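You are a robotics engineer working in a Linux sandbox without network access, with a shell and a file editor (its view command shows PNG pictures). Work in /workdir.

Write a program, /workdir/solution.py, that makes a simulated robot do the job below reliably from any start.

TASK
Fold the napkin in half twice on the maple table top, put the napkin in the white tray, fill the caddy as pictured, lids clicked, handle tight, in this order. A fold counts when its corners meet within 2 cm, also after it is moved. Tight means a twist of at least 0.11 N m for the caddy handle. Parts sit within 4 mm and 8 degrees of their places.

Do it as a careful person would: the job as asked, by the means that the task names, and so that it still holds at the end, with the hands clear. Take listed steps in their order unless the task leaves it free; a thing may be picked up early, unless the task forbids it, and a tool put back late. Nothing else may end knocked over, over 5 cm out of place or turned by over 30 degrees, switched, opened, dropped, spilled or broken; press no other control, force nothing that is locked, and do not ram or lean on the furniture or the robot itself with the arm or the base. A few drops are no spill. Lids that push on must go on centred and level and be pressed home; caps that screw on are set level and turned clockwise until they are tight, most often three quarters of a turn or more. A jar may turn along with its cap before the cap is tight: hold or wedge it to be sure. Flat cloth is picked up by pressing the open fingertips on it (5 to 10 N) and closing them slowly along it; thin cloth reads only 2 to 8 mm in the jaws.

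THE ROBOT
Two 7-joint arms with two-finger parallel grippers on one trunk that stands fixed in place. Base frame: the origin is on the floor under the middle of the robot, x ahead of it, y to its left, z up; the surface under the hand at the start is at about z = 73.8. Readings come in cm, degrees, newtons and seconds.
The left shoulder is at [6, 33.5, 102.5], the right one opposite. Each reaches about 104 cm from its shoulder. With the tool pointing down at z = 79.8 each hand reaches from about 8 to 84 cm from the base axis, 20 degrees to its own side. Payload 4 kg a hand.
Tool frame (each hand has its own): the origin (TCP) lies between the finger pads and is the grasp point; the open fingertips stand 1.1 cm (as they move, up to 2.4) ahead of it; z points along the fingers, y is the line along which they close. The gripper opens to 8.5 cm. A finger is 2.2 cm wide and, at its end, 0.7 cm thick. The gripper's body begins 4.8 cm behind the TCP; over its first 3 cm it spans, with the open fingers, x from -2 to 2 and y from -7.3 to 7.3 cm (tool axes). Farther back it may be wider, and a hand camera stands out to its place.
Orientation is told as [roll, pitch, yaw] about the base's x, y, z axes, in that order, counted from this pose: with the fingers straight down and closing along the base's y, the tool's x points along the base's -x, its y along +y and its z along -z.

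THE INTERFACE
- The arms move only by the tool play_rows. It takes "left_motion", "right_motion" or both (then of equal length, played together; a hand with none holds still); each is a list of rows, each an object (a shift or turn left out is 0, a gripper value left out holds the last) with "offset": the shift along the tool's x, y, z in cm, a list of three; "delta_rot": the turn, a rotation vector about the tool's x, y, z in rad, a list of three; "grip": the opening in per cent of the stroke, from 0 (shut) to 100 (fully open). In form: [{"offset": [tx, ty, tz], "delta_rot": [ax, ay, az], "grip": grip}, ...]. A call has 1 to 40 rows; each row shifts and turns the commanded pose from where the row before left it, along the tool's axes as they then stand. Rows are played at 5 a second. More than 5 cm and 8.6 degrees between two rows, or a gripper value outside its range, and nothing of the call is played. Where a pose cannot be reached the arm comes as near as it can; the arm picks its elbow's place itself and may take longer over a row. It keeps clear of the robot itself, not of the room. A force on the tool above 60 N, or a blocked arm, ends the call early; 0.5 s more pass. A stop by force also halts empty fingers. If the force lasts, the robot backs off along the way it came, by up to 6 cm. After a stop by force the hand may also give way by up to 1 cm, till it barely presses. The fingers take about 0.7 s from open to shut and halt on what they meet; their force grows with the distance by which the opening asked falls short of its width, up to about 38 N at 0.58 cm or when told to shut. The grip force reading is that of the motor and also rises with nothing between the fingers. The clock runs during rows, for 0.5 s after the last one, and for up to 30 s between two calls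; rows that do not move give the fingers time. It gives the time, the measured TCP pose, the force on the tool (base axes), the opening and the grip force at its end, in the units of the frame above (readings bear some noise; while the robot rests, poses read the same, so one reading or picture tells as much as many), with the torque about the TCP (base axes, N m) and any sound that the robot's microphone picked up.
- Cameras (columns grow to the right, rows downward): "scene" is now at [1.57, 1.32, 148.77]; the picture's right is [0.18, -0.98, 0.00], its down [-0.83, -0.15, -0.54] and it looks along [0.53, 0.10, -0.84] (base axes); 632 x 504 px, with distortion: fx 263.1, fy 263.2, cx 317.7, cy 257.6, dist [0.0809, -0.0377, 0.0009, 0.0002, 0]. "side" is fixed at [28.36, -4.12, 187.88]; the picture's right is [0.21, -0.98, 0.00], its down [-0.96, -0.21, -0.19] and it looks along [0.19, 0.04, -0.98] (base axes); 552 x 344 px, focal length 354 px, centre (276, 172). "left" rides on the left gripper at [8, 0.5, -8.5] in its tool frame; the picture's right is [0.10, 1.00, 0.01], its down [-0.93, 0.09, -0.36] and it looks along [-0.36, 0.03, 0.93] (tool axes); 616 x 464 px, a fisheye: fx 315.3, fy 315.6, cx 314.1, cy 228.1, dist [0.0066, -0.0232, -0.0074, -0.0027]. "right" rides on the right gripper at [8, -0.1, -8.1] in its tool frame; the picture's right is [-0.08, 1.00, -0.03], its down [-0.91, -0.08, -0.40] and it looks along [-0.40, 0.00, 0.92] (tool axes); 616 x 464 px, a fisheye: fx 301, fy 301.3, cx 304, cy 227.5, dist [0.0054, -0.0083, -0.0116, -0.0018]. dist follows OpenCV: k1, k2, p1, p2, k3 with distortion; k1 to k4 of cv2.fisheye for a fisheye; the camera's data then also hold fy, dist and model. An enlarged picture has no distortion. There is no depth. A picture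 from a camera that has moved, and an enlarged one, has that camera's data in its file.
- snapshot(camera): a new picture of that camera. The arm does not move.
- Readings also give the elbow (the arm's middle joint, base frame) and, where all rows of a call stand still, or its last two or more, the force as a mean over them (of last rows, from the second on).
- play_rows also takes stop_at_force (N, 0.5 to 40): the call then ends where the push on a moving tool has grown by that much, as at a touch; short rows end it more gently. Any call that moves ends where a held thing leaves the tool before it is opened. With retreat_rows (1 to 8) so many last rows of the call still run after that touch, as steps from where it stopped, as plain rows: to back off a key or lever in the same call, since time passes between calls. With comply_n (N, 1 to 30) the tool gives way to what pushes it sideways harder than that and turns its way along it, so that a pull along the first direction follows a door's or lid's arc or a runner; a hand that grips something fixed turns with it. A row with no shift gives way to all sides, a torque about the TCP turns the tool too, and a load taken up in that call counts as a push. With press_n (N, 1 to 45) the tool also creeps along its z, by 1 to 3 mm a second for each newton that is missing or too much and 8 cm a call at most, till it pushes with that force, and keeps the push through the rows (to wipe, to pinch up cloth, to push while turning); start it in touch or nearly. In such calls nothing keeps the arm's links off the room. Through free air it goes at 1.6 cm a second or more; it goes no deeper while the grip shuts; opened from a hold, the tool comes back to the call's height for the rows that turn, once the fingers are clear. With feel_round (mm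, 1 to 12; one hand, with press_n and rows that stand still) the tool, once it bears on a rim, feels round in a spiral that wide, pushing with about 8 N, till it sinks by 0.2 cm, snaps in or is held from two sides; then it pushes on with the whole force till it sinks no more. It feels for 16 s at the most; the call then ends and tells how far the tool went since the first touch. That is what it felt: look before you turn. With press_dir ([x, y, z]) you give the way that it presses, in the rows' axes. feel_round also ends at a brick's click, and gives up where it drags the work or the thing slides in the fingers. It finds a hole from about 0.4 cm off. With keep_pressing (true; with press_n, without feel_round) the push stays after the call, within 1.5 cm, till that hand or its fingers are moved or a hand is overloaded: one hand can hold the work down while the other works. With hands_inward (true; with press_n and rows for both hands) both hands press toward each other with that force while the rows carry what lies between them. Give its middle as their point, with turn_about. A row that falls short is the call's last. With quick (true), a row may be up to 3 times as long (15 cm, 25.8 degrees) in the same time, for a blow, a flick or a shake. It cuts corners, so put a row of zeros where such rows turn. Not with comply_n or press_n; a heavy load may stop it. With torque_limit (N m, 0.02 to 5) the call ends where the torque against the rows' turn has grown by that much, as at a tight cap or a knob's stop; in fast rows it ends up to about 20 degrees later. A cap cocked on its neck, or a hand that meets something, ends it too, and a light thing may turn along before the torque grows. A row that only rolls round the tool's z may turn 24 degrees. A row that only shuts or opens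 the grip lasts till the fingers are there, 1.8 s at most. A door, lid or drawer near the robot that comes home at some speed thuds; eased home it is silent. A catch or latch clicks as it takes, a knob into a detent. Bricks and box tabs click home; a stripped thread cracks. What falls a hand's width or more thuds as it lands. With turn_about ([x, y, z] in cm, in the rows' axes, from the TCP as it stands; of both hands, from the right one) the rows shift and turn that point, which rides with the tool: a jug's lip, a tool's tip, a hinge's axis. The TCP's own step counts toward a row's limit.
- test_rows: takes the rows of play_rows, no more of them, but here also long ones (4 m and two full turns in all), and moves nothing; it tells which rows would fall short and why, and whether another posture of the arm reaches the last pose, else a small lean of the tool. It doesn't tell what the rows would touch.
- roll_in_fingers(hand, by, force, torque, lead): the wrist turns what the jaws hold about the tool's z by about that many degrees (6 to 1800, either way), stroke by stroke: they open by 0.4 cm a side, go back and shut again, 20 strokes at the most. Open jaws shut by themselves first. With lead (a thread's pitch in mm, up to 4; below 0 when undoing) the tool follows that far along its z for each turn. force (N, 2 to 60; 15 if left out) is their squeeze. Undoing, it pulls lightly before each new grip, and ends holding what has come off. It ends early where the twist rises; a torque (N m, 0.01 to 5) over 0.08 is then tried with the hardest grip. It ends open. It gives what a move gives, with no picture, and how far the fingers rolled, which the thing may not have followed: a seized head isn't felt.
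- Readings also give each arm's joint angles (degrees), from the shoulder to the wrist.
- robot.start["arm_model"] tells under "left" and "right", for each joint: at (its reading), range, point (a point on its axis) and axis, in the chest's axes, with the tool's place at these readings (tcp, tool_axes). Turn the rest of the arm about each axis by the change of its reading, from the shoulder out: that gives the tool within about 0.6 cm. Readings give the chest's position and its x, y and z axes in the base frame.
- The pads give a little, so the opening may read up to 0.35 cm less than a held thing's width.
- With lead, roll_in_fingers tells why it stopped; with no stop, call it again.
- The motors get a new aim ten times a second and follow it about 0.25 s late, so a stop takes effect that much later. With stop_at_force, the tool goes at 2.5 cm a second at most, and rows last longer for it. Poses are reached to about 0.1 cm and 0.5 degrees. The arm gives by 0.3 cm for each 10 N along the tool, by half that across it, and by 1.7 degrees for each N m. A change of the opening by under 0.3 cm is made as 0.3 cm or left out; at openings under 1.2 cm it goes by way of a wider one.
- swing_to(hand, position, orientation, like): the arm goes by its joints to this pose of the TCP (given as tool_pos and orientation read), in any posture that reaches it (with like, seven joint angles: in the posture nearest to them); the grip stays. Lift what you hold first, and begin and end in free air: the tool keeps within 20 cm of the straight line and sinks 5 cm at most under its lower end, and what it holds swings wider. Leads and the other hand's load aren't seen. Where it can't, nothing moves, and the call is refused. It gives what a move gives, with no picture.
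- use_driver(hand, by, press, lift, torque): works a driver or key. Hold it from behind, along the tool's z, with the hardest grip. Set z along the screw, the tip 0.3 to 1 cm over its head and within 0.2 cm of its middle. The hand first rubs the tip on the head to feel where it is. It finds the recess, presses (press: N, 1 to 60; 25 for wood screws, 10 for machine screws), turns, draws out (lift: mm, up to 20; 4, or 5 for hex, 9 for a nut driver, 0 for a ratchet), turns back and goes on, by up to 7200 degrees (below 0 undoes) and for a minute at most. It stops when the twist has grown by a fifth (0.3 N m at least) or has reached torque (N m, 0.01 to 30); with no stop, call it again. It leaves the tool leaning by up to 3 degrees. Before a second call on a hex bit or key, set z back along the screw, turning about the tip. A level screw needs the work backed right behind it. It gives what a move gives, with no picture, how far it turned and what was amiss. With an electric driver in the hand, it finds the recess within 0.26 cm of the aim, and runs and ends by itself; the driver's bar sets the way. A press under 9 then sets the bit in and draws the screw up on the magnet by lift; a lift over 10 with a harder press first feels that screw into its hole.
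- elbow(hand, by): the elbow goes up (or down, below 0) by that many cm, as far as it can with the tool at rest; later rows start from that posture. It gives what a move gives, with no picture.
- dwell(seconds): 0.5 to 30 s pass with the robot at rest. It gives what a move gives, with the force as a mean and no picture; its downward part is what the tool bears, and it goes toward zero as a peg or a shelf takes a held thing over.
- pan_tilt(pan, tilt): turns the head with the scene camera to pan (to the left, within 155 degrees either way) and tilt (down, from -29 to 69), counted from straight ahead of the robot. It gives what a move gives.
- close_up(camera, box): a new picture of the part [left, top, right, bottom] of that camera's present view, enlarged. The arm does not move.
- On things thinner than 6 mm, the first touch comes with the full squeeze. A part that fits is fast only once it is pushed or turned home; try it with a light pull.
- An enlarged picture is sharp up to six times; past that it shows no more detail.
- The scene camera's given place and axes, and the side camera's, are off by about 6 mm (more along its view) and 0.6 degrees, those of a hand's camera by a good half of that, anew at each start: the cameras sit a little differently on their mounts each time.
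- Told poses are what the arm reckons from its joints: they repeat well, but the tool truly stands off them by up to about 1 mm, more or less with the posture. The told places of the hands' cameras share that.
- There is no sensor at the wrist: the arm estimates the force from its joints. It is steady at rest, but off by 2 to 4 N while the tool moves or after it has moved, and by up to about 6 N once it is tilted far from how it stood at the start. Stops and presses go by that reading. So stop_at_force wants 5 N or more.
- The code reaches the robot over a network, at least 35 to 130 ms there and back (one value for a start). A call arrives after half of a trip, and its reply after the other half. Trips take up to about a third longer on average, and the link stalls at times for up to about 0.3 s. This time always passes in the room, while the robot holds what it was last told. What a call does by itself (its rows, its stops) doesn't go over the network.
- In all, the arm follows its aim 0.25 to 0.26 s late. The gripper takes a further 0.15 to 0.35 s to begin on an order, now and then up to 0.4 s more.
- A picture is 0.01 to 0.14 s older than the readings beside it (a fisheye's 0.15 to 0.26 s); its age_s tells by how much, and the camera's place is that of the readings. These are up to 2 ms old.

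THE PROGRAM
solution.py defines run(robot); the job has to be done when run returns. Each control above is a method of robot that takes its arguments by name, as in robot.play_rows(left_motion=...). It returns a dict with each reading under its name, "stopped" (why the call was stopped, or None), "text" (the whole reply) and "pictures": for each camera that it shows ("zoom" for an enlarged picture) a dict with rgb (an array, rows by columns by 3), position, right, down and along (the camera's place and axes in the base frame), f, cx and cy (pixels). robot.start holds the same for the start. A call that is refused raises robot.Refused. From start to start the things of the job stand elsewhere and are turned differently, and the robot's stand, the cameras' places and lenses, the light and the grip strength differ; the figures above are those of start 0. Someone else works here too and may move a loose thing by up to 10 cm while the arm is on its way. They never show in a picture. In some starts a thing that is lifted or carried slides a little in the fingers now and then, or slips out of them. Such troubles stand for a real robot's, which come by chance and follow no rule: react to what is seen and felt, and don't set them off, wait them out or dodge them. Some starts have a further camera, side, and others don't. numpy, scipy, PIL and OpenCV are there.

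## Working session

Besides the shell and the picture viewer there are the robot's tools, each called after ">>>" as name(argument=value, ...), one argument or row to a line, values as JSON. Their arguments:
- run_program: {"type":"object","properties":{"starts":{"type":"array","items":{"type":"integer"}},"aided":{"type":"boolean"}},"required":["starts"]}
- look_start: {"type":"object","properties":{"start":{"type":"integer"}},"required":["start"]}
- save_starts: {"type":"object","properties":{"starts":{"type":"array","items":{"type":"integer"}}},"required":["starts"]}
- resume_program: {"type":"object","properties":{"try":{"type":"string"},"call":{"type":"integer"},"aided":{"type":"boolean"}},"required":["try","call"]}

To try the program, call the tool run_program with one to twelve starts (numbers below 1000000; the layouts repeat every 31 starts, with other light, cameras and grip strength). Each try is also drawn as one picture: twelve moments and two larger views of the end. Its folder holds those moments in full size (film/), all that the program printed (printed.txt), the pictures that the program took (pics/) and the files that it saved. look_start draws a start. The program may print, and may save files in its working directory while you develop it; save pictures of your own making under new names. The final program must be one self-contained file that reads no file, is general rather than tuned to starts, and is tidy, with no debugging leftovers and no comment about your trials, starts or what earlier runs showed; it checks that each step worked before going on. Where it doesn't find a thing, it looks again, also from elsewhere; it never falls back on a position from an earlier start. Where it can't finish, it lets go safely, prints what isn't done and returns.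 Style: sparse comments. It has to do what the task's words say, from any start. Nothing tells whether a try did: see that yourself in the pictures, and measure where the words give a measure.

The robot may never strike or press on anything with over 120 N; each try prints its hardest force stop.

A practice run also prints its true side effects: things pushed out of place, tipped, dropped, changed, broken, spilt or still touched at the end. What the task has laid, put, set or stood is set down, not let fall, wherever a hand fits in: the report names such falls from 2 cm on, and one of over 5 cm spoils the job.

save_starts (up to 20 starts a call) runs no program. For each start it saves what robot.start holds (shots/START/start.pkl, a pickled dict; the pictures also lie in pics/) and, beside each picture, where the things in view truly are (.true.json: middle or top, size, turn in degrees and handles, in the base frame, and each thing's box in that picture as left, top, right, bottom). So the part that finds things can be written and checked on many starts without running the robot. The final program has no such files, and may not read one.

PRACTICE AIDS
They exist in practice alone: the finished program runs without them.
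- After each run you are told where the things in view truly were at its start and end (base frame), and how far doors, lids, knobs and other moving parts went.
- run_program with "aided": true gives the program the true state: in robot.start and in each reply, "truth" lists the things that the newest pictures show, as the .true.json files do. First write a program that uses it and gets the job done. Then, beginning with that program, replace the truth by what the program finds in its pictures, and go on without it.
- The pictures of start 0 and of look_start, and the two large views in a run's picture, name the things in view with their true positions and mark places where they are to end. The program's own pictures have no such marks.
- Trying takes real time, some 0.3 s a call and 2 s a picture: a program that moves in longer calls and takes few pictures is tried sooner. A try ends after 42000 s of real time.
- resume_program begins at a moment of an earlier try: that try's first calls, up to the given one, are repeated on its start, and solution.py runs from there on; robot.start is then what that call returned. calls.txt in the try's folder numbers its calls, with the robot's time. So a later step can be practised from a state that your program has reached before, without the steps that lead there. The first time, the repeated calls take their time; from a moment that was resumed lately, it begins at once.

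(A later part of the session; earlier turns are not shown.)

View /workdir/pics/m.png

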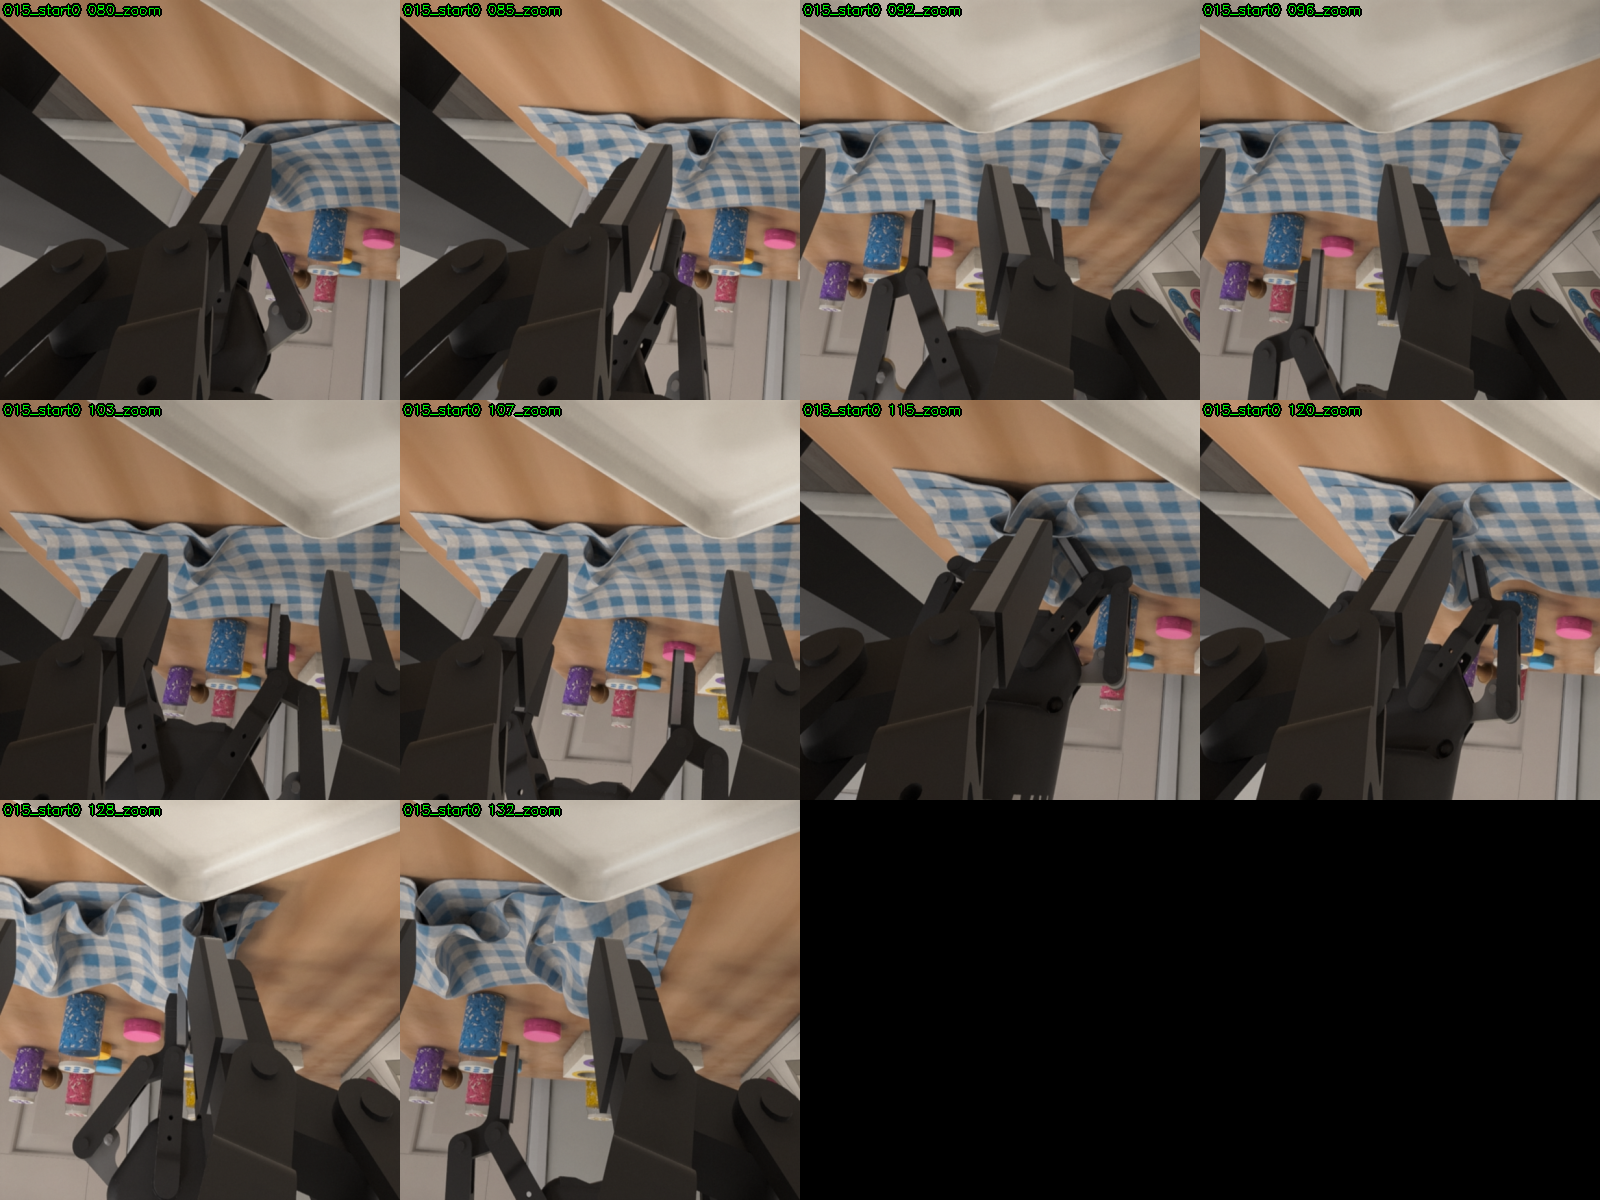

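```bash
cd /workdir && ls && wc -l src/*.py dev/*.py
```

```text
__pycache__
dev
pics
runs
shots
solution.py
src
start0
  163 src/a_geom.py
  165 src/b_robot.py
   34 dev/base0.py
   46 dev/cloth0.py
   45 dev/devlib.py
   27 dev/e1.py
   19 dev/e2.py
   12 dev/e3.py
   19 dev/e4.py
   17 dev/e5.py
   17 dev/e6.py
   22 dev/e7.py
   18 dev/e8.py
   17 dev/mont.py
   42 dev/space.py
    6 dev/truth.py
  669 total
```

```bash
cd /workdir && cat src/a_geom.py src/b_robot.py
```

```text
"""Fold the napkin twice, lay it in the tray, then assemble the sprinkle caddy."""
import copy
import itertools

import cv2
import numpy as np
from scipy import ndimage, optimize
from scipy.spatial.transform import Rotation

UP = np.array([0., 0., 1.])
TOOL_DOWN = np.diag([-1., 1., -1.])


class Trouble(Exception):
    """A step did not work out."""


def norm(v):
    return float(np.linalg.norm(v))


def unit(v):
    return np.asarray(v, float) / max(norm(v), 1e-9)


def wrap(angle, period=360.):
    return (angle + period / 2) % period - period / 2


def heading(v):
    return float(np.degrees(np.arctan2(v[1], v[0])))


def way(angle):
    return np.array([np.cos(np.radians(angle)), np.sin(np.radians(angle))])


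def perp(v):
    return np.array([-v[1], v[0]])


def at(xy, z):
    return np.array([xy[0], xy[1], z], float)


def turn(axis, angle):
    return Rotation.from_rotvec(unit(axis) * np.radians(angle)).as_matrix()


def rotvec(R):
    return Rotation.from_matrix(R).as_rotvec()


def angle_between(Ra, Rb):
    return float(np.degrees(norm(rotvec(Ra.T @ Rb))))


def tool(yaw, lean=(0., 0.)):
    """Tool axes: turned by yaw, then the fingers swung from straight down toward lean (degrees)."""
    return turn([lean[1], -lean[0], 0.], norm(lean)) @ turn(UP, yaw) @ TOOL_DOWN


def yaw_and_lean(R):
    lean = unit(R[:2, 2]) * np.degrees(np.arccos(np.clip(-R[2, 2], -1, 1)))
    upright = turn([lean[1], -lean[0], 0.], -norm(lean)) @ R
    return heading(-upright[:, 0]), lean


def tip_reach(gap):
    """How far the fingertips stand ahead of the TCP at this opening."""
    return float(np.interp(gap, [0, 2.1, 3.2, 4.2, 5.3, 6.4, 8.5], [2.35, 2.34, 2.28, 2.18, 1.98, 1.71, 1.05]))


class View:
    """A picture with its camera model."""

    def __init__(self, picture):
        self.rgb = np.ascontiguousarray(picture['rgb'])
        self.eye = np.array(picture['position'], float)
        u, _, vt = np.linalg.svd(np.array([picture['right'], picture['down'], picture['along']], float))
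        self.axes = u @ vt
        self.focal = np.array([picture['f'], picture.get('fy', picture['f'])], float)
        self.centre = np.array([picture['cx'], picture['cy']], float) - 0.5
        self.model = picture.get('model')
        self.dist = picture.get('dist')
        self.size = np.array(self.rgb.shape[1::-1])

    def _bend(self, theta):
        return theta * (1 + sum(k * theta ** (2 * i + 2) for i, k in enumerate(self.dist)))

    def project(self, points):
        c = (np.asarray(points, float) - self.eye) @ self.axes.T
        if self.model == 'fisheye':
            r = np.maximum(np.hypot(c[..., 0], c[..., 1]), 1e-9)
            theta = np.arctan2(r, c[..., 2])
            xy = c[..., :2] * (np.where(theta < 1.05, self._bend(theta), 9.) / r)[..., None]
        else:
            xy = c[..., :2] / np.maximum(c[..., 2:], 1e-3)
            if self.dist is not None:
                k1, k2, p1, p2, k3 = self.dist
                x, y = xy[..., 0], xy[..., 1]
                r2 = np.minimum(x * x + y * y, 2.4)
                gain = 1 + k1 * r2 + k2 * r2 ** 2 + k3 * r2 ** 3
                xy = np.stack([x * gain + 2 * p1 * x * y + p2 * (r2 + 2 * x * x),
                               y * gain + p1 * (r2 + 2 * y * y) + 2 * p2 * x * y], -1)
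        return xy * self.focal + self.centre

    def rays(self, pixels):
        xy = (np.asarray(pixels, float) - self.centre) / self.focal
        if self.model == 'fisheye':
            r = np.maximum(np.linalg.norm(xy, axis=-1, keepdims=True), 1e-9)
            table = np.linspace(0, 1.15, 300)
            xy = xy / r * np.tan(np.interp(r, self._bend(table), table))
        elif self.dist is not None:
            xy = cv2.undistortPoints(xy.reshape(-1, 1, 2), np.eye(3), np.array(self.dist, float)).reshape(xy.shape)
        d = np.concatenate([xy, np.ones_like(xy[..., :1])], -1) @ self.axes
        return d / np.linalg.norm(d, axis=-1, keepdims=True)

    def on_plane(self, pixels, z):
        d = self.rays(pixels)
        return self.eye[:2] + d[..., :2] * (z - self.eye[2]) / np.minimum(d[..., 2:], -1e-3)

    def sees(self, points, margin=0):
        px = self.project(points)
        return np.all((px >= margin) & (px <= self.size - 1 - margin), axis=-1)

    def sample(self, points, image=None):
        """The picture's values at an array of points; zero outside the picture."""
        px = np.clip(self.project(points), -9, 9999).astype(np.float32)
        flat = px.ndim == 2
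        px = px[None] if flat else px
        values = cv2.remap(self.rgb if image is None else image, px[..., 0], px[..., 1], cv2.INTER_LINEAR)
        return values[0] if flat else values


class Plan:
    """A square raster of the table seen from above: columns run along x, rows along y."""

    def __init__(self, middle, half, cell):
        self.cell = cell
        self.n = int(round(2 * half / cell)) + 1
        self.origin = np.asarray(middle, float)[:2] - half
        steps = np.arange(self.n) * cell
        self.xy = np.stack(np.meshgrid(steps, steps), -1) + self.origin

    def points(self, z):
        return np.dstack([self.xy, np.broadcast_to(z, self.xy.shape[:2])])

    def to_xy(self, cells):
        return np.asarray(cells, float) * self.cell + self.origin

    def to_cells(self, xy):
        return (np.asarray(xy, float)[..., :2] - self.origin) / self.cell

    def read(self, raster, xy, outside=0.):
        cells = self.to_cells(xy)
        flat = cells.reshape(-1, 2)
        values = ndimage.map_coordinates(np.asarray(raster, np.float32), flat.T[::-1], order=1, cval=outside)
        return values.reshape(cells.shape[:-1])

    def disc(self, radius):
        k = 2 * max(1, int(round(radius / self.cell))) + 1
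        return cv2.getStructuringElement(cv2.MORPH_ELLIPSE, (k, k))


STROKE = 8.5
WRIST = 30.95
STRETCH = 71.5


class Arm:
    """Readings and kinematics of one arm."""

    def __init__(self, bot, name, model):
        self.bot, self.name = bot, name
        self.side = 1 if name == 'left' else -1
        chest = np.array(bot.state['chest position'])
        self.home = np.array(model['at'])
        self.limits = np.array(model['range'])
        self.pivots = np.array(model['point']) + chest
        self.spins = np.array([unit(a) for a in model['axis']])
        self.home_tcp = np.array(model['tcp']) + chest
        self.home_axes = np.array(model['tool_axes']).T
        self.shoulder = at(self.pivots[0], self.pivots[1][2])

    def reading(self, key):
        return np.array(self.bot.state[f'{self.name}_{key}'], float)

    pos = property(lambda self: self.reading('tool_pos'))
    joints = property(lambda self: self.reading('joint angles'))
    force = property(lambda self: self.reading('force'))
    gap = property(lambda self: float(self.reading('finger_gap')))
    tip = property(lambda self: self.pos + self.axes[:, 2] * tip_reach(self.gap))
    other = property(lambda self: self.bot.right if self.side > 0 else self.bot.left)

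    @property
    def axes(self):
        return Rotation.from_euler('xyz', self.reading('orientation'), degrees=True).as_matrix() @ TOOL_DOWN

    def forward(self, joints):
        steps = Rotation.from_rotvec(self.spins * np.radians(joints - self.home)[:, None]).as_matrix()
        R, t, pivots, spins = np.eye(3), np.zeros(3), [], []
        for step, pivot, spin in zip(steps, self.pivots, self.spins):
            pivots.append(R @ pivot + t)
            spins.append(R @ spin)
            R = R @ step
            t = pivots[-1] - R @ pivot
        return R @ self.home_tcp + t, R @ self.home_axes, np.array(pivots), np.array(spins)

    def stretch(self, pos, R):
        return norm(pos - WRIST * R[:, 2] - self.shoulder)

    def bearing(self, pos, R=TOOL_DOWN):
        return heading(at(pos, 0) - WRIST * R[:, 2] - self.shoulder)

    def roll_of(self, pos, R):
        """The wrist's roll at a pose, roughly; its stops lie near +-175 degrees."""
        return wrap(yaw_and_lean(R)[0] - self.bearing(pos, R) - self.side * 174)

    def path(self, pos, R=None, start=None, speed=4.5, rows=None):
        """Poses on a straight line, the wrist rolling the way round that its stops allow."""
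        p0, R0 = start or (self.pos, self.axes)
        pos, R = np.asarray(pos, float), R0 if R is None else R
        (yaw0, lean0), (yaw1, lean1) = yaw_and_lean(R0), yaw_and_lean(R)
        roll0 = self.roll_of(p0, R0)
        if start is None:
            roll0 += 360 * round((-self.side * self.joints[6] - roll0) / 360)
        swung = wrap(self.bearing(pos, R) - self.bearing(p0, R0))
        sweep = wrap(yaw1 - yaw0)
        roll1 = roll0 + sweep - swung
        if abs(roll1) > 180 and abs(sweep) > 2:
            sweep -= 360 * np.sign(roll1)
        swing = norm(lean1 - lean0)
        least = int(np.ceil(max(1, norm(pos - p0) / speed, np.hypot(abs(sweep) + 0.4 * swing, swing) / 8)))
        n = max(least, rows or 0)
        return [(p0 + (pos - p0) * s, tool(yaw0 + sweep * s, lean0 + (lean1 - lean0) * s))
                for s in np.arange(1, n + 1) / n]

    def rows(self, poses, gaps=None):
        p0, R0 = self.pos, self.axes
        rows = []
        for i, (p, R) in enumerate(poses):
            rows.append({'offset': (R0.T @ (p - p0)).tolist(), 'delta_rot': rotvec(R0.T @ R).tolist()})
            if gaps is not None:
                rows[-1]['grip'] = float(np.clip(100 * np.broadcast_to(gaps, len(poses))[i] / STROKE, 0, 100))
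            p0, R0 = p, R
        return rows

    def play(self, rows, **options):
        return self.bot.play({self: rows}, **options)

    def move(self, pos, R=None, gap=None, speed=4.5, settle=0, **options):
        poses = self.path(pos, R, speed=speed)
        return self.play(self.rows(poses + poses[-1:] * settle, gap), **options)

    def shift(self, by, **options):
        return self.move(self.pos + by, **options)

    def grip(self, gap):
        return self.play([{'grip': float(np.clip(100 * gap / STROKE, 0, 100))}])

    def swing(self, pos, R, **options):
        angles = Rotation.from_matrix(R @ TOOL_DOWN).as_euler('xyz', degrees=True)
        return self.bot.call('swing_to', hand=self.name, position=np.asarray(pos, float).tolist(),
                             orientation=angles.tolist(), **options)


class Bot:
    """The robot's controls with its latest readings."""

    def __init__(self, robot):
        self.robot = robot
        self.state = dict(robot.start)
        self.left, self.right = self.arms = [Arm(self, n, robot.start['arm_model'][n]) for n in ('left', 'right')]
        self.views = {name: View(p) for name, p in robot.start['pictures'].items()}
        self.mounts = {a.name: (a.axes.T @ (self.views[a.name].eye - a.pos), self.views[a.name].axes @ a.axes)
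                       for a in self.arms}

    def call(self, control, **arguments):
        reply = getattr(self.robot, control)(**arguments)
        self.state.update(reply)
        return reply

    def play(self, motions, **options):
        """Play rows of one or both arms; gives why they were stopped, or None."""
        count = max(len(rows) for rows in motions.values())
        for first in range(0, count, 40):
            parts = {f'{arm.name}_motion': (rows + [{}] * (count - len(rows)))[first:first + 40]
                     for arm, rows in motions.items()}
            stopped = self.call('play_rows', **parts, **options)['stopped']
            if stopped:
                return stopped
        return None

    def move_both(self, goals, speed=4.5, gap=None, **options):
        n = max(len(arm.path(*goal, speed=speed)) for arm, goal in goals.items())
        return self.play({arm: arm.rows(arm.path(*goal, rows=n), gap) for arm, goal in goals.items()}, **options)

    def wait(self, seconds):
        self.call('dwell', seconds=seconds)

    def look(self, camera):
        self.views[camera] = View(self.call('snapshot', camera=camera)['pictures'][camera])
        return self.views[camera]

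    def lens(self, camera):
        """The camera's present geometry, without taking a picture."""
        view = copy.copy(self.views[camera])
        if camera in self.mounts:
            arm = getattr(self, camera)
            view.eye, view.axes = arm.pos + arm.axes @ self.mounts[camera][0], self.mounts[camera][1] @ arm.axes.T
        return view

    def zoom(self, camera, point, radius):
        lens = self.lens(camera)
        middle = np.clip(lens.project(point), 0, lens.size - 1)
        offset = np.asarray(point) - lens.eye
        depth = norm(offset) if camera in self.mounts else (offset @ lens.axes[2]) ** 2 / norm(offset)
        half = np.clip(lens.focal[0] * np.arctan(radius / depth) / lens.size[1], 1 / 12, 0.45) * lens.size
        middle = np.clip(middle, half, lens.size - half)
        box = [int(round(v)) for v in (*(middle - half), *(middle + half))]
        return View(self.call('close_up', camera=camera, box=box)['pictures']['zoom'])

    def face(self, point):
        d = np.asarray(point) - self.views['scene'].eye
        tilt = np.degrees(np.arctan2(-d[2], norm(d[:2])))
        self.call('pan_tilt', pan=heading(point), tilt=float(np.clip(tilt, -25, 68)))
        return self.look('scene')
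```

```bash
cd /workdir && cat dev/devlib.py dev/cloth0.py dev/mk.sh dev/last.sh dev/mont.py dev/truth.py
```

```text
# ---- dev helpers ----
import time, pickle, os, re
_LOG = open('log.txt', 'w', buffering=1)
np.set_printoptions(precision=2, suppress=True, linewidth=200)
def log(*a): print(*a, file=_LOG)
class Spy:
    def __init__(s, robot):
        s._r = robot; s.Refused = robot.Refused; s.n = 0; s.t0 = time.time(); s.truth = {}
        s.resumed = None
        s.start = robot.start
        if 'arm_model' not in robot.start or robot.start.get('time_s', 1) > 0:
            k = int(re.search(r'start(\d+)', os.getcwd()).group(1))
            s.start = pickle.load(open(f'/workdir/dev/starts/{k}.pkl', 'rb')); s.resumed = robot.start
        else:
            k = int(re.search(r'start(\d+)', os.getcwd()).group(1))
            pickle.dump(dict(robot.start), open(f'/workdir/dev/starts/{k}.pkl', 'wb'))
        s.k = k
        for t in (s.start.get('truth') or []) + (robot.start.get('truth') or []): s.truth[t['name']] = t
    def __getattr__(s, name):
        def f(**kw):
            t = time.time(); s.n += 1
            try: o = getattr(s._r, name)(**kw)
            except s.Refused as e:
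                log(f'  #{s.n} {name} REFUSED {e}'); raise
            for th in o.get('truth') or []: s.truth[th['name']] = th
            hs = [h for h in ('left', 'right') if h + '_motion' in kw or kw.get('hand') == h]
            ex = ' '.join(f"{h[0].upper()} {o[h+'_tool_pos']} {o[h+'_orientation']} F{o[h+'_force']} g{o[h+'_finger_gap']} j{[round(x) for x in o[h+'_joint angles']]}" for h in hs if h + '_tool_pos' in o)
            opt = {k: v for k, v in kw.items() if 'motion' not in k and k not in ('hand', 'position', 'orientation', 'like')}
            log(f"  #{s.n} {name} {opt or ''} r{time.time()-t:.1f} t{o.get('time_s','')} {ex} {(o.get('stopped') or '')[:150]}")
            return o
        return f
def dev_bot(robot):
    global SPY
    SPY = Spy(robot); bot = Bot(SPY)
    if SPY.resumed is not None:
        bot.state.update(SPY.resumed)
        if 'left_tool_pos' not in SPY.resumed: bot.wait(0.5)
        bot.look('scene')
    return bot
def nap(tag=''):
    n = SPY.truth.get('napkin')
    if n: log('NAP', tag, n['own_corners'], 'open', n['lies_open'], 'top', n['top_z'], {k: v for k, v in n.items() if k not in ('own_corners', 'lies_open', 'top_z', 'box', 'name', 'corners')})
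    return n and np.array(n['own_corners'])
def pinch_axes(arm, p, pleat, away=None):
    best=None
    for yaw in (pleat, pleat+180):
        for tilt in range(-50,51,5):
            R=tool(yaw, way(yaw)*tilt); pos=np.array(p)-R[:,2]*2.35
            c=abs(tilt)+10*max(0,arm.stretch(pos,R)-69)+3*max(0,abs(arm.roll_of(pos,R))-125)+0.02*abs(arm.roll_of(pos,R))
            if best is None or c<best[0]: best=(c,R)
    return best[1]
def pinch_pos(xy,R,tz): return at(xy, tz+1.1*abs(R[2,0])) - R[:,2]*2.35
def pinch(arm, xy, R, tz, gap=3.5, f=6):
    p = pinch_pos(xy,R,tz)
    arm.move(p+[0,0,9], R, gap=gap)
    arm.move(p+[0,0,0.4], R)
    g=100*gap/STROKE
    arm.play([{}]*1+[{'grip':0}], press_n=f)
def hold(arm, tip, yaw, out=(0,0)):
    """pose with fingertips at tip; leaning as needed for reach"""
    tip=np.array(tip,float); d=unit((tip-arm.shoulder)[:2])
    for t in range(0,70,3):
        R=tool(yaw, np.array(out)+d*t); pos=tip-R[:,2]*2.35
        if arm.stretch(pos,R)<69: break
    return pos,R
def yaw_of(arm): return yaw_and_lean(arm.axes)[0]
def glide(bot, tracks, speed=3, gap=None, **opt):
    """tracks: {arm:[(pos,R),...]} same number of waypoints"""
    poses={a:[] for a in tracks}
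    for i in range(len(next(iter(tracks.values())))):
        st={a:(poses[a][-1] if poses[a] else None) for a in tracks}
        n=max(len(a.path(*tracks[a][i],start=st[a],speed=speed)) for a in tracks)
        for a in tracks: poses[a]+=a.path(*tracks[a][i],start=st[a],rows=n)
    return bot.play({a:a.rows(p,gap) for a,p in poses.items()},**opt)
def topview(view, c, z, name, half=25, cell=0.08):
    P=Plan(c,half,cell); im=view.sample(P.points(z))[:,:,::-1].copy()
    im=np.ascontiguousarray(im.transpose(1,0,2)[::-1,::-1])
    for v in range(-100,120,5):
        i=int(P.n-1-(v-P.origin[0])/cell); j=int(P.n-1-(v-P.origin[1])/cell)
        if 0<i<P.n: cv2.putText(im,str(v),(2,i+4),0,0.45,(0,255,0)); im[i,25::12]=(0,255,0)
        if 0<j<P.n: cv2.putText(im,str(v),(j-8,P.n-4),0,0.45,(0,255,0)); im[:-20:12,j]=(0,255,0)
    cv2.imwrite(f'pics/{name}.png',im)
def pinch(arm, xy, R, tz, gap=3.5, f=7, step=0.4):
    p = pinch_pos(xy,R,tz)
    if norm(arm.pos-p)>7 or angle_between(arm.axes,R)>20: arm.move(p+[0,0,8], R, gap=gap)
    arm.move(p+[0,0,0.4], R, gap=gap)
    gs=list(np.arange(gap-step,0.5,-step))+[0]
    arm.play([{}]+[{'grip':100*g/STROKE,'offset':[0.01*(-1)**i,0,0]} for i,g in enumerate(gs)]+[{'grip':0}], press_n=f)
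    return arm.gap
#!/bin/bash
# mk.sh exp.py : library + dev helpers + experiment -> solution.py
cd /workdir; cat src/*.py dev/devlib.py "$@" > solution.py; python3 -m py_compile solution.py
#!/bin/bash
# last.sh [cols width] : montage of newest run's pictures
cd /workdir; d=$(ls -dt runs/* | head -1); echo $d
python3 dev/mont.py pics/m.png ${1:-3} ${2:-480} $(ls $d/pics/*.png | grep -v -e _scene -e /000_ | tail -${3:-12})
import sys,cv2,numpy as np,os
# usage: mont.py out cols width files...
out,cols,w=sys.argv[1],int(sys.argv[2]),int(sys.argv[3])
ims=[]
for f in sys.argv[4:]:
    im=cv2.imread(f)
    if im is None: continue
    h=int(w*im.shape[0]/im.shape[1])
    im=cv2.resize(im,(w,h),interpolation=cv2.INTER_AREA if w<im.shape[1] else cv2.INTER_CUBIC)
    parts=f.split('/')
    lab=(parts[1] if parts[0]=='runs' else '')+' '+os.path.basename(f)[:-4]
    cv2.putText(im,lab,(3,14),0,0.45,(0,0,0),3);cv2.putText(im,lab,(3,14),0,0.45,(0,255,0),1)
    ims.append(im)
H=max(i.shape[0] for i in ims)
ims=[np.pad(i,((0,H-i.shape[0]),(0,0),(0,0))) for i in ims]
while len(ims)%cols: ims.append(ims[0]*0)
cv2.imwrite(out,np.vstack([np.hstack(ims[i:i+cols]) for i in range(0,len(ims),cols)]))
import json,glob,pickle,numpy as np
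def truth(s):
    th={}
    for f in glob.glob(f'/workdir/shots/{s}/pics/*.true.json'):
        for t in json.load(open(f))['things']: th[t['name']]=t
    return th
```

```bash
cd /workdir && cat dev/e8.py && cat runs/015_start0/log.txt | cut -c1-400 && cat runs/015_start0/printed.txt | tail -30 | cut -c1-600
```

```text
def run(robot):
    bot = dev_bot(robot); L,Rt=bot.arms
    tz=SPY.truth['maple table top']['top'][2]
    L.move([52,32,84],tool(-90,way(-90)*30))
    for (s,ins,gap,f,step) in [(9,3,4.5,20,0.4),(22,3,7.5,7,0.4),(15,3,7.5,20,0.4),(9,8,5,35,0.4),(20,8,8.4,10,0.8)]:
        bot.look('scene'); c=c0=nap()
        e=unit(c[1,:2]-c[2,:2]); u=-perp(e)
        m=c[2,:2]+e*s+u*ins
        R=pinch_axes(Rt,at(m,tz),heading(u))
        p=at(m,tz+tip_reach(gap))
        Rt.move(p+[0,0,5],R,gap=gap); Rt.move(p+[0,0,0.4])
        gs=list(np.arange(gap-step,0.5,-step))+[0]
        Rt.play([{}]+[{'grip':100*g/STROKE,'offset':[0.01*(-1)**i,0,0]} for i,g in enumerate(gs)]+[{'grip':0}], press_n=f)
        bot.look('scene'); c=nap(); g=Rt.gap
        Rt.shift([0,0,4],speed=2); bot.zoom('left',at(m,tz+2),9)
        Rt.shift([0,0,-3.5],speed=2); Rt.grip(gap); Rt.shift([0,0,6]); bot.zoom('left',at(m,tz+2),9); c2=nap()
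        d=(c-c0)[:,:2]@e; d2=(c2-c0)[:,:2]@e
        log('TRIAL',(s,ins,gap,f,step),'gap',g,'top %.1f bottom %.1f'%(d[3]-d[0],d[2]-d[1]),'after top %.1f bottom %.1f'%(d2[3]-d2[0],d2[2]-d2[1]))
  #1 snapshot {'camera': 'scene'} r0.6 t  
  #2 play_rows  r1.8 t78.8 L [51.93, 31.95, 83.98] [-0.1, -30.0, -90.2] F[-0.6, 1.3, 1.3] g5.05 j[-25, 42, -12, 98, -26, 53, -56] 
  #3 snapshot {'camera': 'scene'} r0.6 t  
NAP  [[64.5, 19.6, 75.3], [66.5, 20.2, 73.8], [34.9, 17.9, 73.8], [35.7, 16.3, 73.9]] open 0.5 top 75.4 {'centre': [51.8, 11.5, 74.0]}
  #4 play_rows  r2.4 t82.7 R [44.2, 15.42, 81.01] [-0.1, 0.0, -86.0] F[-0.1, 0.8, -0.5] g4.52 j[30, 66, -56, 63, 52, 74, 14] 
  #5 play_rows  r1.4 t83.7 R [44.12, 15.53, 76.24] [-0.2, -0.1, -86.0] F[0.1, 0.1, -0.9] g4.52 j[30, 70, -55, 64, 55, 70, 12] 
  #6 play_rows {'press_n': 20} r37.3 t93.1 R [44.27, 15.93, 76.27] [0.2, 0.6, -85.8] F[-3.0, -0.1, 20.9] g0.32 j[30, 70, -55, 64, 55, 70, 12] 
  #7 snapshot {'camera': 'scene'} r1.4 t  
NAP  [[63.2, 20.8, 75.4], [65.2, 21.1, 73.8], [37.0, 19.0, 73.8], [38.1, 17.0, 75.1]] open 0.45 top 76.7 {'centre': [51.2, 12.3, 74.1]}
  #8 play_rows  r6.9 t95.0 R [44.12, 15.63, 78.68] [-0.2, 0.0, -85.8] F[-0.3, 1.5, -1.0] g0.23 j[30, 68, -55, 64, 53, 72, 14] 
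  #9 close_up {'camera': 'left', 'box': [92, 219, 329, 397]} r1.2 t  
  #10 play_rows  r4.2 t96.2 R [44.19, 15.84, 76.26] [0.1, 0.4, -85.7] F[-1.2, -0.7, 15.6] g0.2 j[31, 70, -54, 64, 54, 69, 13] 
  #11 play_rows  r7.1 t98.3 R [44.14, 15.84, 76.2] [0.1, 0.4, -85.7] F[0.3, 2.3, -0.3] g4.47 j[31, 69, -54, 65, 53, 69, 13] 
  #12 play_rows  r2.6 t99.3 R [44.07, 15.69, 81.23] [-0.4, 0.0, -86.2] F[-1.2, -1.2, -1.3] g4.47 j[31, 66, -54, 62, 50, 74, 14] 
  #13 close_up {'camera': 'left', 'box': [92, 219, 328, 397]} r0.8 t  
NAP  [[63.1, 22.2, 75.4], [65.2, 21.2, 73.8], [34.8, 19.0, 73.8], [36.3, 17.3, 74.2]] open 0.49 top 76.0 {'centre': [50.9, 12.5, 74.1]}
TRIAL (9, 3, 4.5, 20, 0.4) gap 0.32 top 3.7 bottom 3.4 after top 1.9 bottom 1.2
  #14 snapshot {'camera': 'scene'} r0.5 t  
NAP  [[63.1, 22.2, 75.4], [65.2, 21.2, 73.8], [34.8, 19.0, 73.8], [36.3, 17.3, 74.2]] open 0.49 top 76.0 {'centre': [50.9, 12.5, 74.1]}
  #15 play_rows  r1.0 t101.1 R [57.08, 17.64, 80.16] [0.2, 9.9, -85.7] F[0.4, 0.9, -0.4] g7.48 j[28, 75, -57, 40, 50, 74, 35] 
  #16 play_rows  r1.3 t102.1 R [56.89, 17.69, 75.61] [0.2, 10.0, -85.7] F[-0.6, 0.0, -0.8] g7.48 j[27, 78, -58, 42, 52, 70, 34] 
  #17 play_rows {'press_n': 7} r5.3 t103.9 R [56.92, 17.84, 75.76] [0.2, 9.8, -85.7] F[0.4, 0.5, -0.5] g6.67 j[27, 78, -57, 41, 52, 71, 34] stopped in row 4 (right hand): the held thing left the tool; the commanded pose is now the measured one
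  #18 snapshot {'camera': 'scene'} r0.9 t  
NAP  [[63.0, 22.4, 75.4], [65.3, 21.4, 73.8], [34.7, 19.0, 73.8], [36.2, 17.4, 74.2]] open 0.5 top 76.0 {'centre': [50.9, 12.6, 74.1]}
  #19 play_rows  r2.2 t105.1 R [56.91, 17.83, 79.81] [0.3, 9.8, -85.7] F[0.1, 0.5, -0.7] g6.35 j[28, 75, -58, 40, 50, 74, 35] 
  #20 close_up {'camera': 'left', 'box': [220, 216, 477, 410]} r0.8 t  
  #21 play_rows  r1.3 t106.4 R [56.97, 17.87, 76.32] [0.2, 9.8, -85.7] F[-1.6, 1.2, -0.4] g6.35 j[28, 77, -56, 41, 50, 71, 35] 
  #22 play_rows  r1.2 t107.6 R [56.96, 17.87, 76.32] [0.2, 9.8, -85.7] F[-1.5, 1.2, -0.4] g7.57 j[28, 77, -56, 41, 50, 71, 35] 
  #23 play_rows  r0.7 t108.7 R [56.9, 17.85, 82.33] [0.2, 9.8, -85.7] F[-2.0, 1.6, -0.4] g7.57 j[28, 74, -59, 38, 50, 77, 35] 
  #24 close_up {'camera': 'left', 'box': [220, 216, 477, 410]} r0.9 t  
NAP  [[63.0, 22.4, 75.4], [65.3, 21.4, 73.8], [34.7, 19.0, 73.8], [36.2, 17.4, 74.2]] open 0.5 top 76.0 {'centre': [50.9, 12.6, 74.1]}
TRIAL (22, 3, 7.5, 7, 0.4) gap 6.67 top -0.0 bottom -0.2 after top -0.0 bottom -0.2
  #25 snapshot {'camera': 'scene'} r0.5 t  
NAP  [[63.0, 22.4, 75.4], [65.3, 21.4, 73.8], [34.7, 19.0, 73.8], [36.2, 17.4, 74.2]] open 0.5 top 76.0 {'centre': [50.9, 12.6, 74.1]}
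  #26 play_rows  r0.7 t110.0 R [50.07, 17.14, 80.23] [0.6, 0.1, -85.4] F[-0.1, 1.5, 0.7] g7.57 j[33, 71, -54, 48, 51, 78, 24] 
  #27 play_rows  r1.3 t111.0 R [49.7, 17.25, 75.52] [0.1, 0.1, -85.4] F[1.2, 1.6, -1.3] g7.57 j[33, 74, -53, 49, 53, 75, 23] 
  #28 play_rows {'press_n': 20} r4.7 t112.5 R [49.91, 17.56, 75.62] [0.2, 0.7, -85.4] F[-1.4, -0.4, 0.1] g6.73 j[33, 74, -53, 49, 53, 74, 23] stopped in row 3 (right hand): the held thing left the tool; the commanded pose is now the measured one
  #29 snapshot {'camera': 'scene'} r1.0 t  
NAP  [[63.0, 22.8, 75.4], [65.3, 21.7, 73.8], [35.0, 19.3, 73.8], [36.4, 18.0, 74.0]] open 0.48 top 76.6 {'centre': [51.0, 12.9, 74.1]}
  #30 play_rows  r2.1 t113.7 R [49.89, 17.6, 79.61] [0.3, 0.7, -85.4] F[-0.8, 1.9, -2.1] g6.67 j[33, 71, -53, 48, 51, 78, 24] 
  #31 close_up {'camera': 'left', 'box': [140, 212, 397, 405]} r0.8 t  
  #32 play_rows  r1.2 t114.9 R [49.95, 17.56, 76.1] [0.3, 0.7, -85.4] F[0.4, 2.5, 0.8] g6.67 j[33, 74, -52, 49, 52, 74, 24] 
  #33 play_rows  r1.2 t116.1 R [49.96, 17.54, 76.13] [0.3, 0.7, -85.4] F[0.2, 2.2, 0.5] g7.48 j[33, 74, -52, 49, 52, 74, 24] 
  #34 play_rows  r0.7 t117.1 R [49.97, 17.63, 82.2] [0.4, 0.7, -85.4] F[0.9, 1.4, 0.7] g7.48 j[33, 70, -54, 46, 50, 80, 25] 
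  #35 close_up {'camera': 'left', 'box': [140, 212, 397, 405]} r0.8 t  
NAP  [[63.0, 22.8, 75.4], [65.3, 21.7, 73.8], [35.0, 19.3, 73.8], [36.4, 18.0, 74.0]] open 0.48 top 76.5 {'centre': [51.0, 12.9, 74.1]}
TRIAL (15, 3, 7.5, 20, 0.4) gap 6.73 top 0.2 bottom 0.3 after top 0.2 bottom 0.3
  #36 snapshot {'camera': 'scene'} r0.5 t  
NAP  [[63.0, 22.8, 75.4], [65.3, 21.7, 73.8], [35.0, 19.3, 73.8], [36.4, 18.0, 74.0]] open 0.48 top 76.5 {'centre': [51.0, 12.9, 74.1]}
  #37 play_rows  r0.7 t118.5 R [44.59, 11.95, 80.78] [0.1, 0.2, -85.4] F[0.3, 1.4, -0.1] g4.99 j[26, 64, -55, 70, 51, 70, 14] 
  #38 play_rows  r1.5 t119.5 R [44.66, 12.06, 76.26] [-0.2, 0.0, -85.4] F[-0.1, 2.1, -0.2] g4.99 j[26, 67, -53, 71, 53, 66, 13] 
  #39 play_rows {'press_n': 35} r272.6 t180.5 R [45.03, 12.66, 72.26] [0.1, 0.6, -85.5] F[0.0, 0.1, 30.9] g8.79 j[28, 70, -49, 71, 54, 62, 13] 
  #40 snapshot {'camera': 'scene'} r1.1 t  
NAP  [[61.7, 23.6, 75.4], [64.5, 22.4, 73.8], [37.4, 20.7, 73.8], [38.6, 19.3, 74.2]] open 0.44 top 76.7 {'centre': [50.8, 13.8, 74.2]}
  #41 play_rows  r7.1 t182.6 R [44.64, 12.22, 74.33] [0.0, 0.1, -85.5] F[0.2, 2.5, 8.0] g6.73 j[27, 68, -50, 72, 52, 63, 13] 
  #42 close_up {'camera': 'left', 'box': [113, 241, 330, 404]} r1.2 t  
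  #43 play_rows  r5.0 t184.3 R [45.14, 12.55, 72.43] [-0.1, 0.7, -85.7] F[1.8, -0.8, 30.6] g8.41 j[27, 70, -50, 71, 53, 62, 13] 
  #44 play_rows  r23.1 t191.3 R [45.3, 12.87, 73.67] [0.2, 1.3, -85.9] F[-0.7, 2.0, 9.9] g6.61 j[27, 69, -50, 71, 52, 62, 13] 
  #45 play_rows  r4.8 t192.5 R [44.56, 12.15, 76.34] [-0.2, 0.2, -85.3] F[-0.5, 2.7, -0.5] g5.19 j[27, 66, -50, 71, 50, 65, 14] stopped in row 2 (right hand): the held thing left the tool; the commanded pose is now the measured one
  #46 close_up {'camera': 'left', 'box': [113, 241, 330, 404]} r1.0 t  
NAP  [[60.0, 23.3, 75.4], [64.0, 22.0, 73.8], [36.7, 20.5, 73.8], [38.1, 18.9, 74.0]] open 0.43 top 77.3 {'centre': [49.9, 13.5, 74.2]}
TRIAL (9, 8, 5, 35, 0.4) gap 8.79 top 3.5 bottom 3.2 after top 4.7 bottom 3.1
  #47 snapshot {'camera': 'scene'} r0.9 t  
NAP  [[60.0, 23.3, 75.4], [64.0, 22.0, 73.8], [36.7, 20.5, 73.8], [38.1, 18.9, 74.0]] open 0.43 top 77.3 {'centre': [49.9, 13.5, 74.2]}
  #48 play_rows  r2.9 t194.2 R [57.04, 13.65, 79.81] [-0.1, -0.2, -86.7] F[-0.6, 1.9, -1.4] g8.41 j[31, 74, -49, 36, 47, 82, 36] 
  #49 play_rows  r1.3 t195.2 R [57.08, 13.59, 75.25] [0.2, -0.3, -86.8] F[-2.7, 2.5, -1.0] g8.41 j[30, 77, -50, 38, 50, 78, 34] 
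  #50 play_rows {'press_n': 10} r39.6 t206.7 R [57.42, 13.8, 76.26] [0.4, 0.5, -87.0] F[-0.3, 2.5, 9.5] g0.32 j[30, 76, -50, 38, 49, 78, 34] 
  #51 snapshot {'camera': 'scene'} r1.3 t  
NAP  [[61.9, 22.4, 75.0], [62.4, 21.2, 73.8], [38.0, 21.3, 73.8], [40.1, 20.1, 74.2]] open 0.38 top 77.2 {'centre': [51.4, 13.8, 74.4]}
  #52 play_rows  r6.0 t208.0 R [57.2, 13.62, 79.21] [-0.1, 0.1, -86.9] F[-0.8, 1.1, -0.3] g0.32 j[31, 74, -50, 36, 48, 82, 35] 
  #53 close_up {'camera': 'left', 'box': [228, 243, 458, 416]} r1.4 t  
  #54 play_rows  r4.5 t209.1 R [57.28, 13.76, 76.28] [0.1, 0.3, -86.9] F[-1.4, 2.1, 6.8] g0.32 j[31, 76, -49, 38, 48, 78, 35] 
  #55 play_rows  r6.3 t211.4 R [57.26, 13.71, 76.23] [0.1, 0.2, -86.9] F[-0.9, 1.3, 0.0] g8.47 j[30, 76, -49, 38, 48, 78, 35] 
  #56 play_rows  r1.9 t212.4 R [57.17, 13.64, 81.66] [0.1, 0.2, -86.9] F[0.2, 2.6, -0.4] g8.47 j[31, 72, -49, 35, 46, 83, 36] 
  #57 close_up {'camera': 'left', 'box': [228, 243, 458, 416]} r0.8 t  
NAP  [[59.7, 23.5, 75.0], [61.7, 21.9, 73.8], [37.8, 21.2, 73.8], [39.9, 20.0, 74.3]] open 0.4 top 77.0 {'centre': [51.1, 13.8, 74.4]}
TRIAL (20, 8, 8.4, 10, 0.8) gap 0.32 top 0.2 bottom 3.0 after top 2.1 bottom 3.4
```

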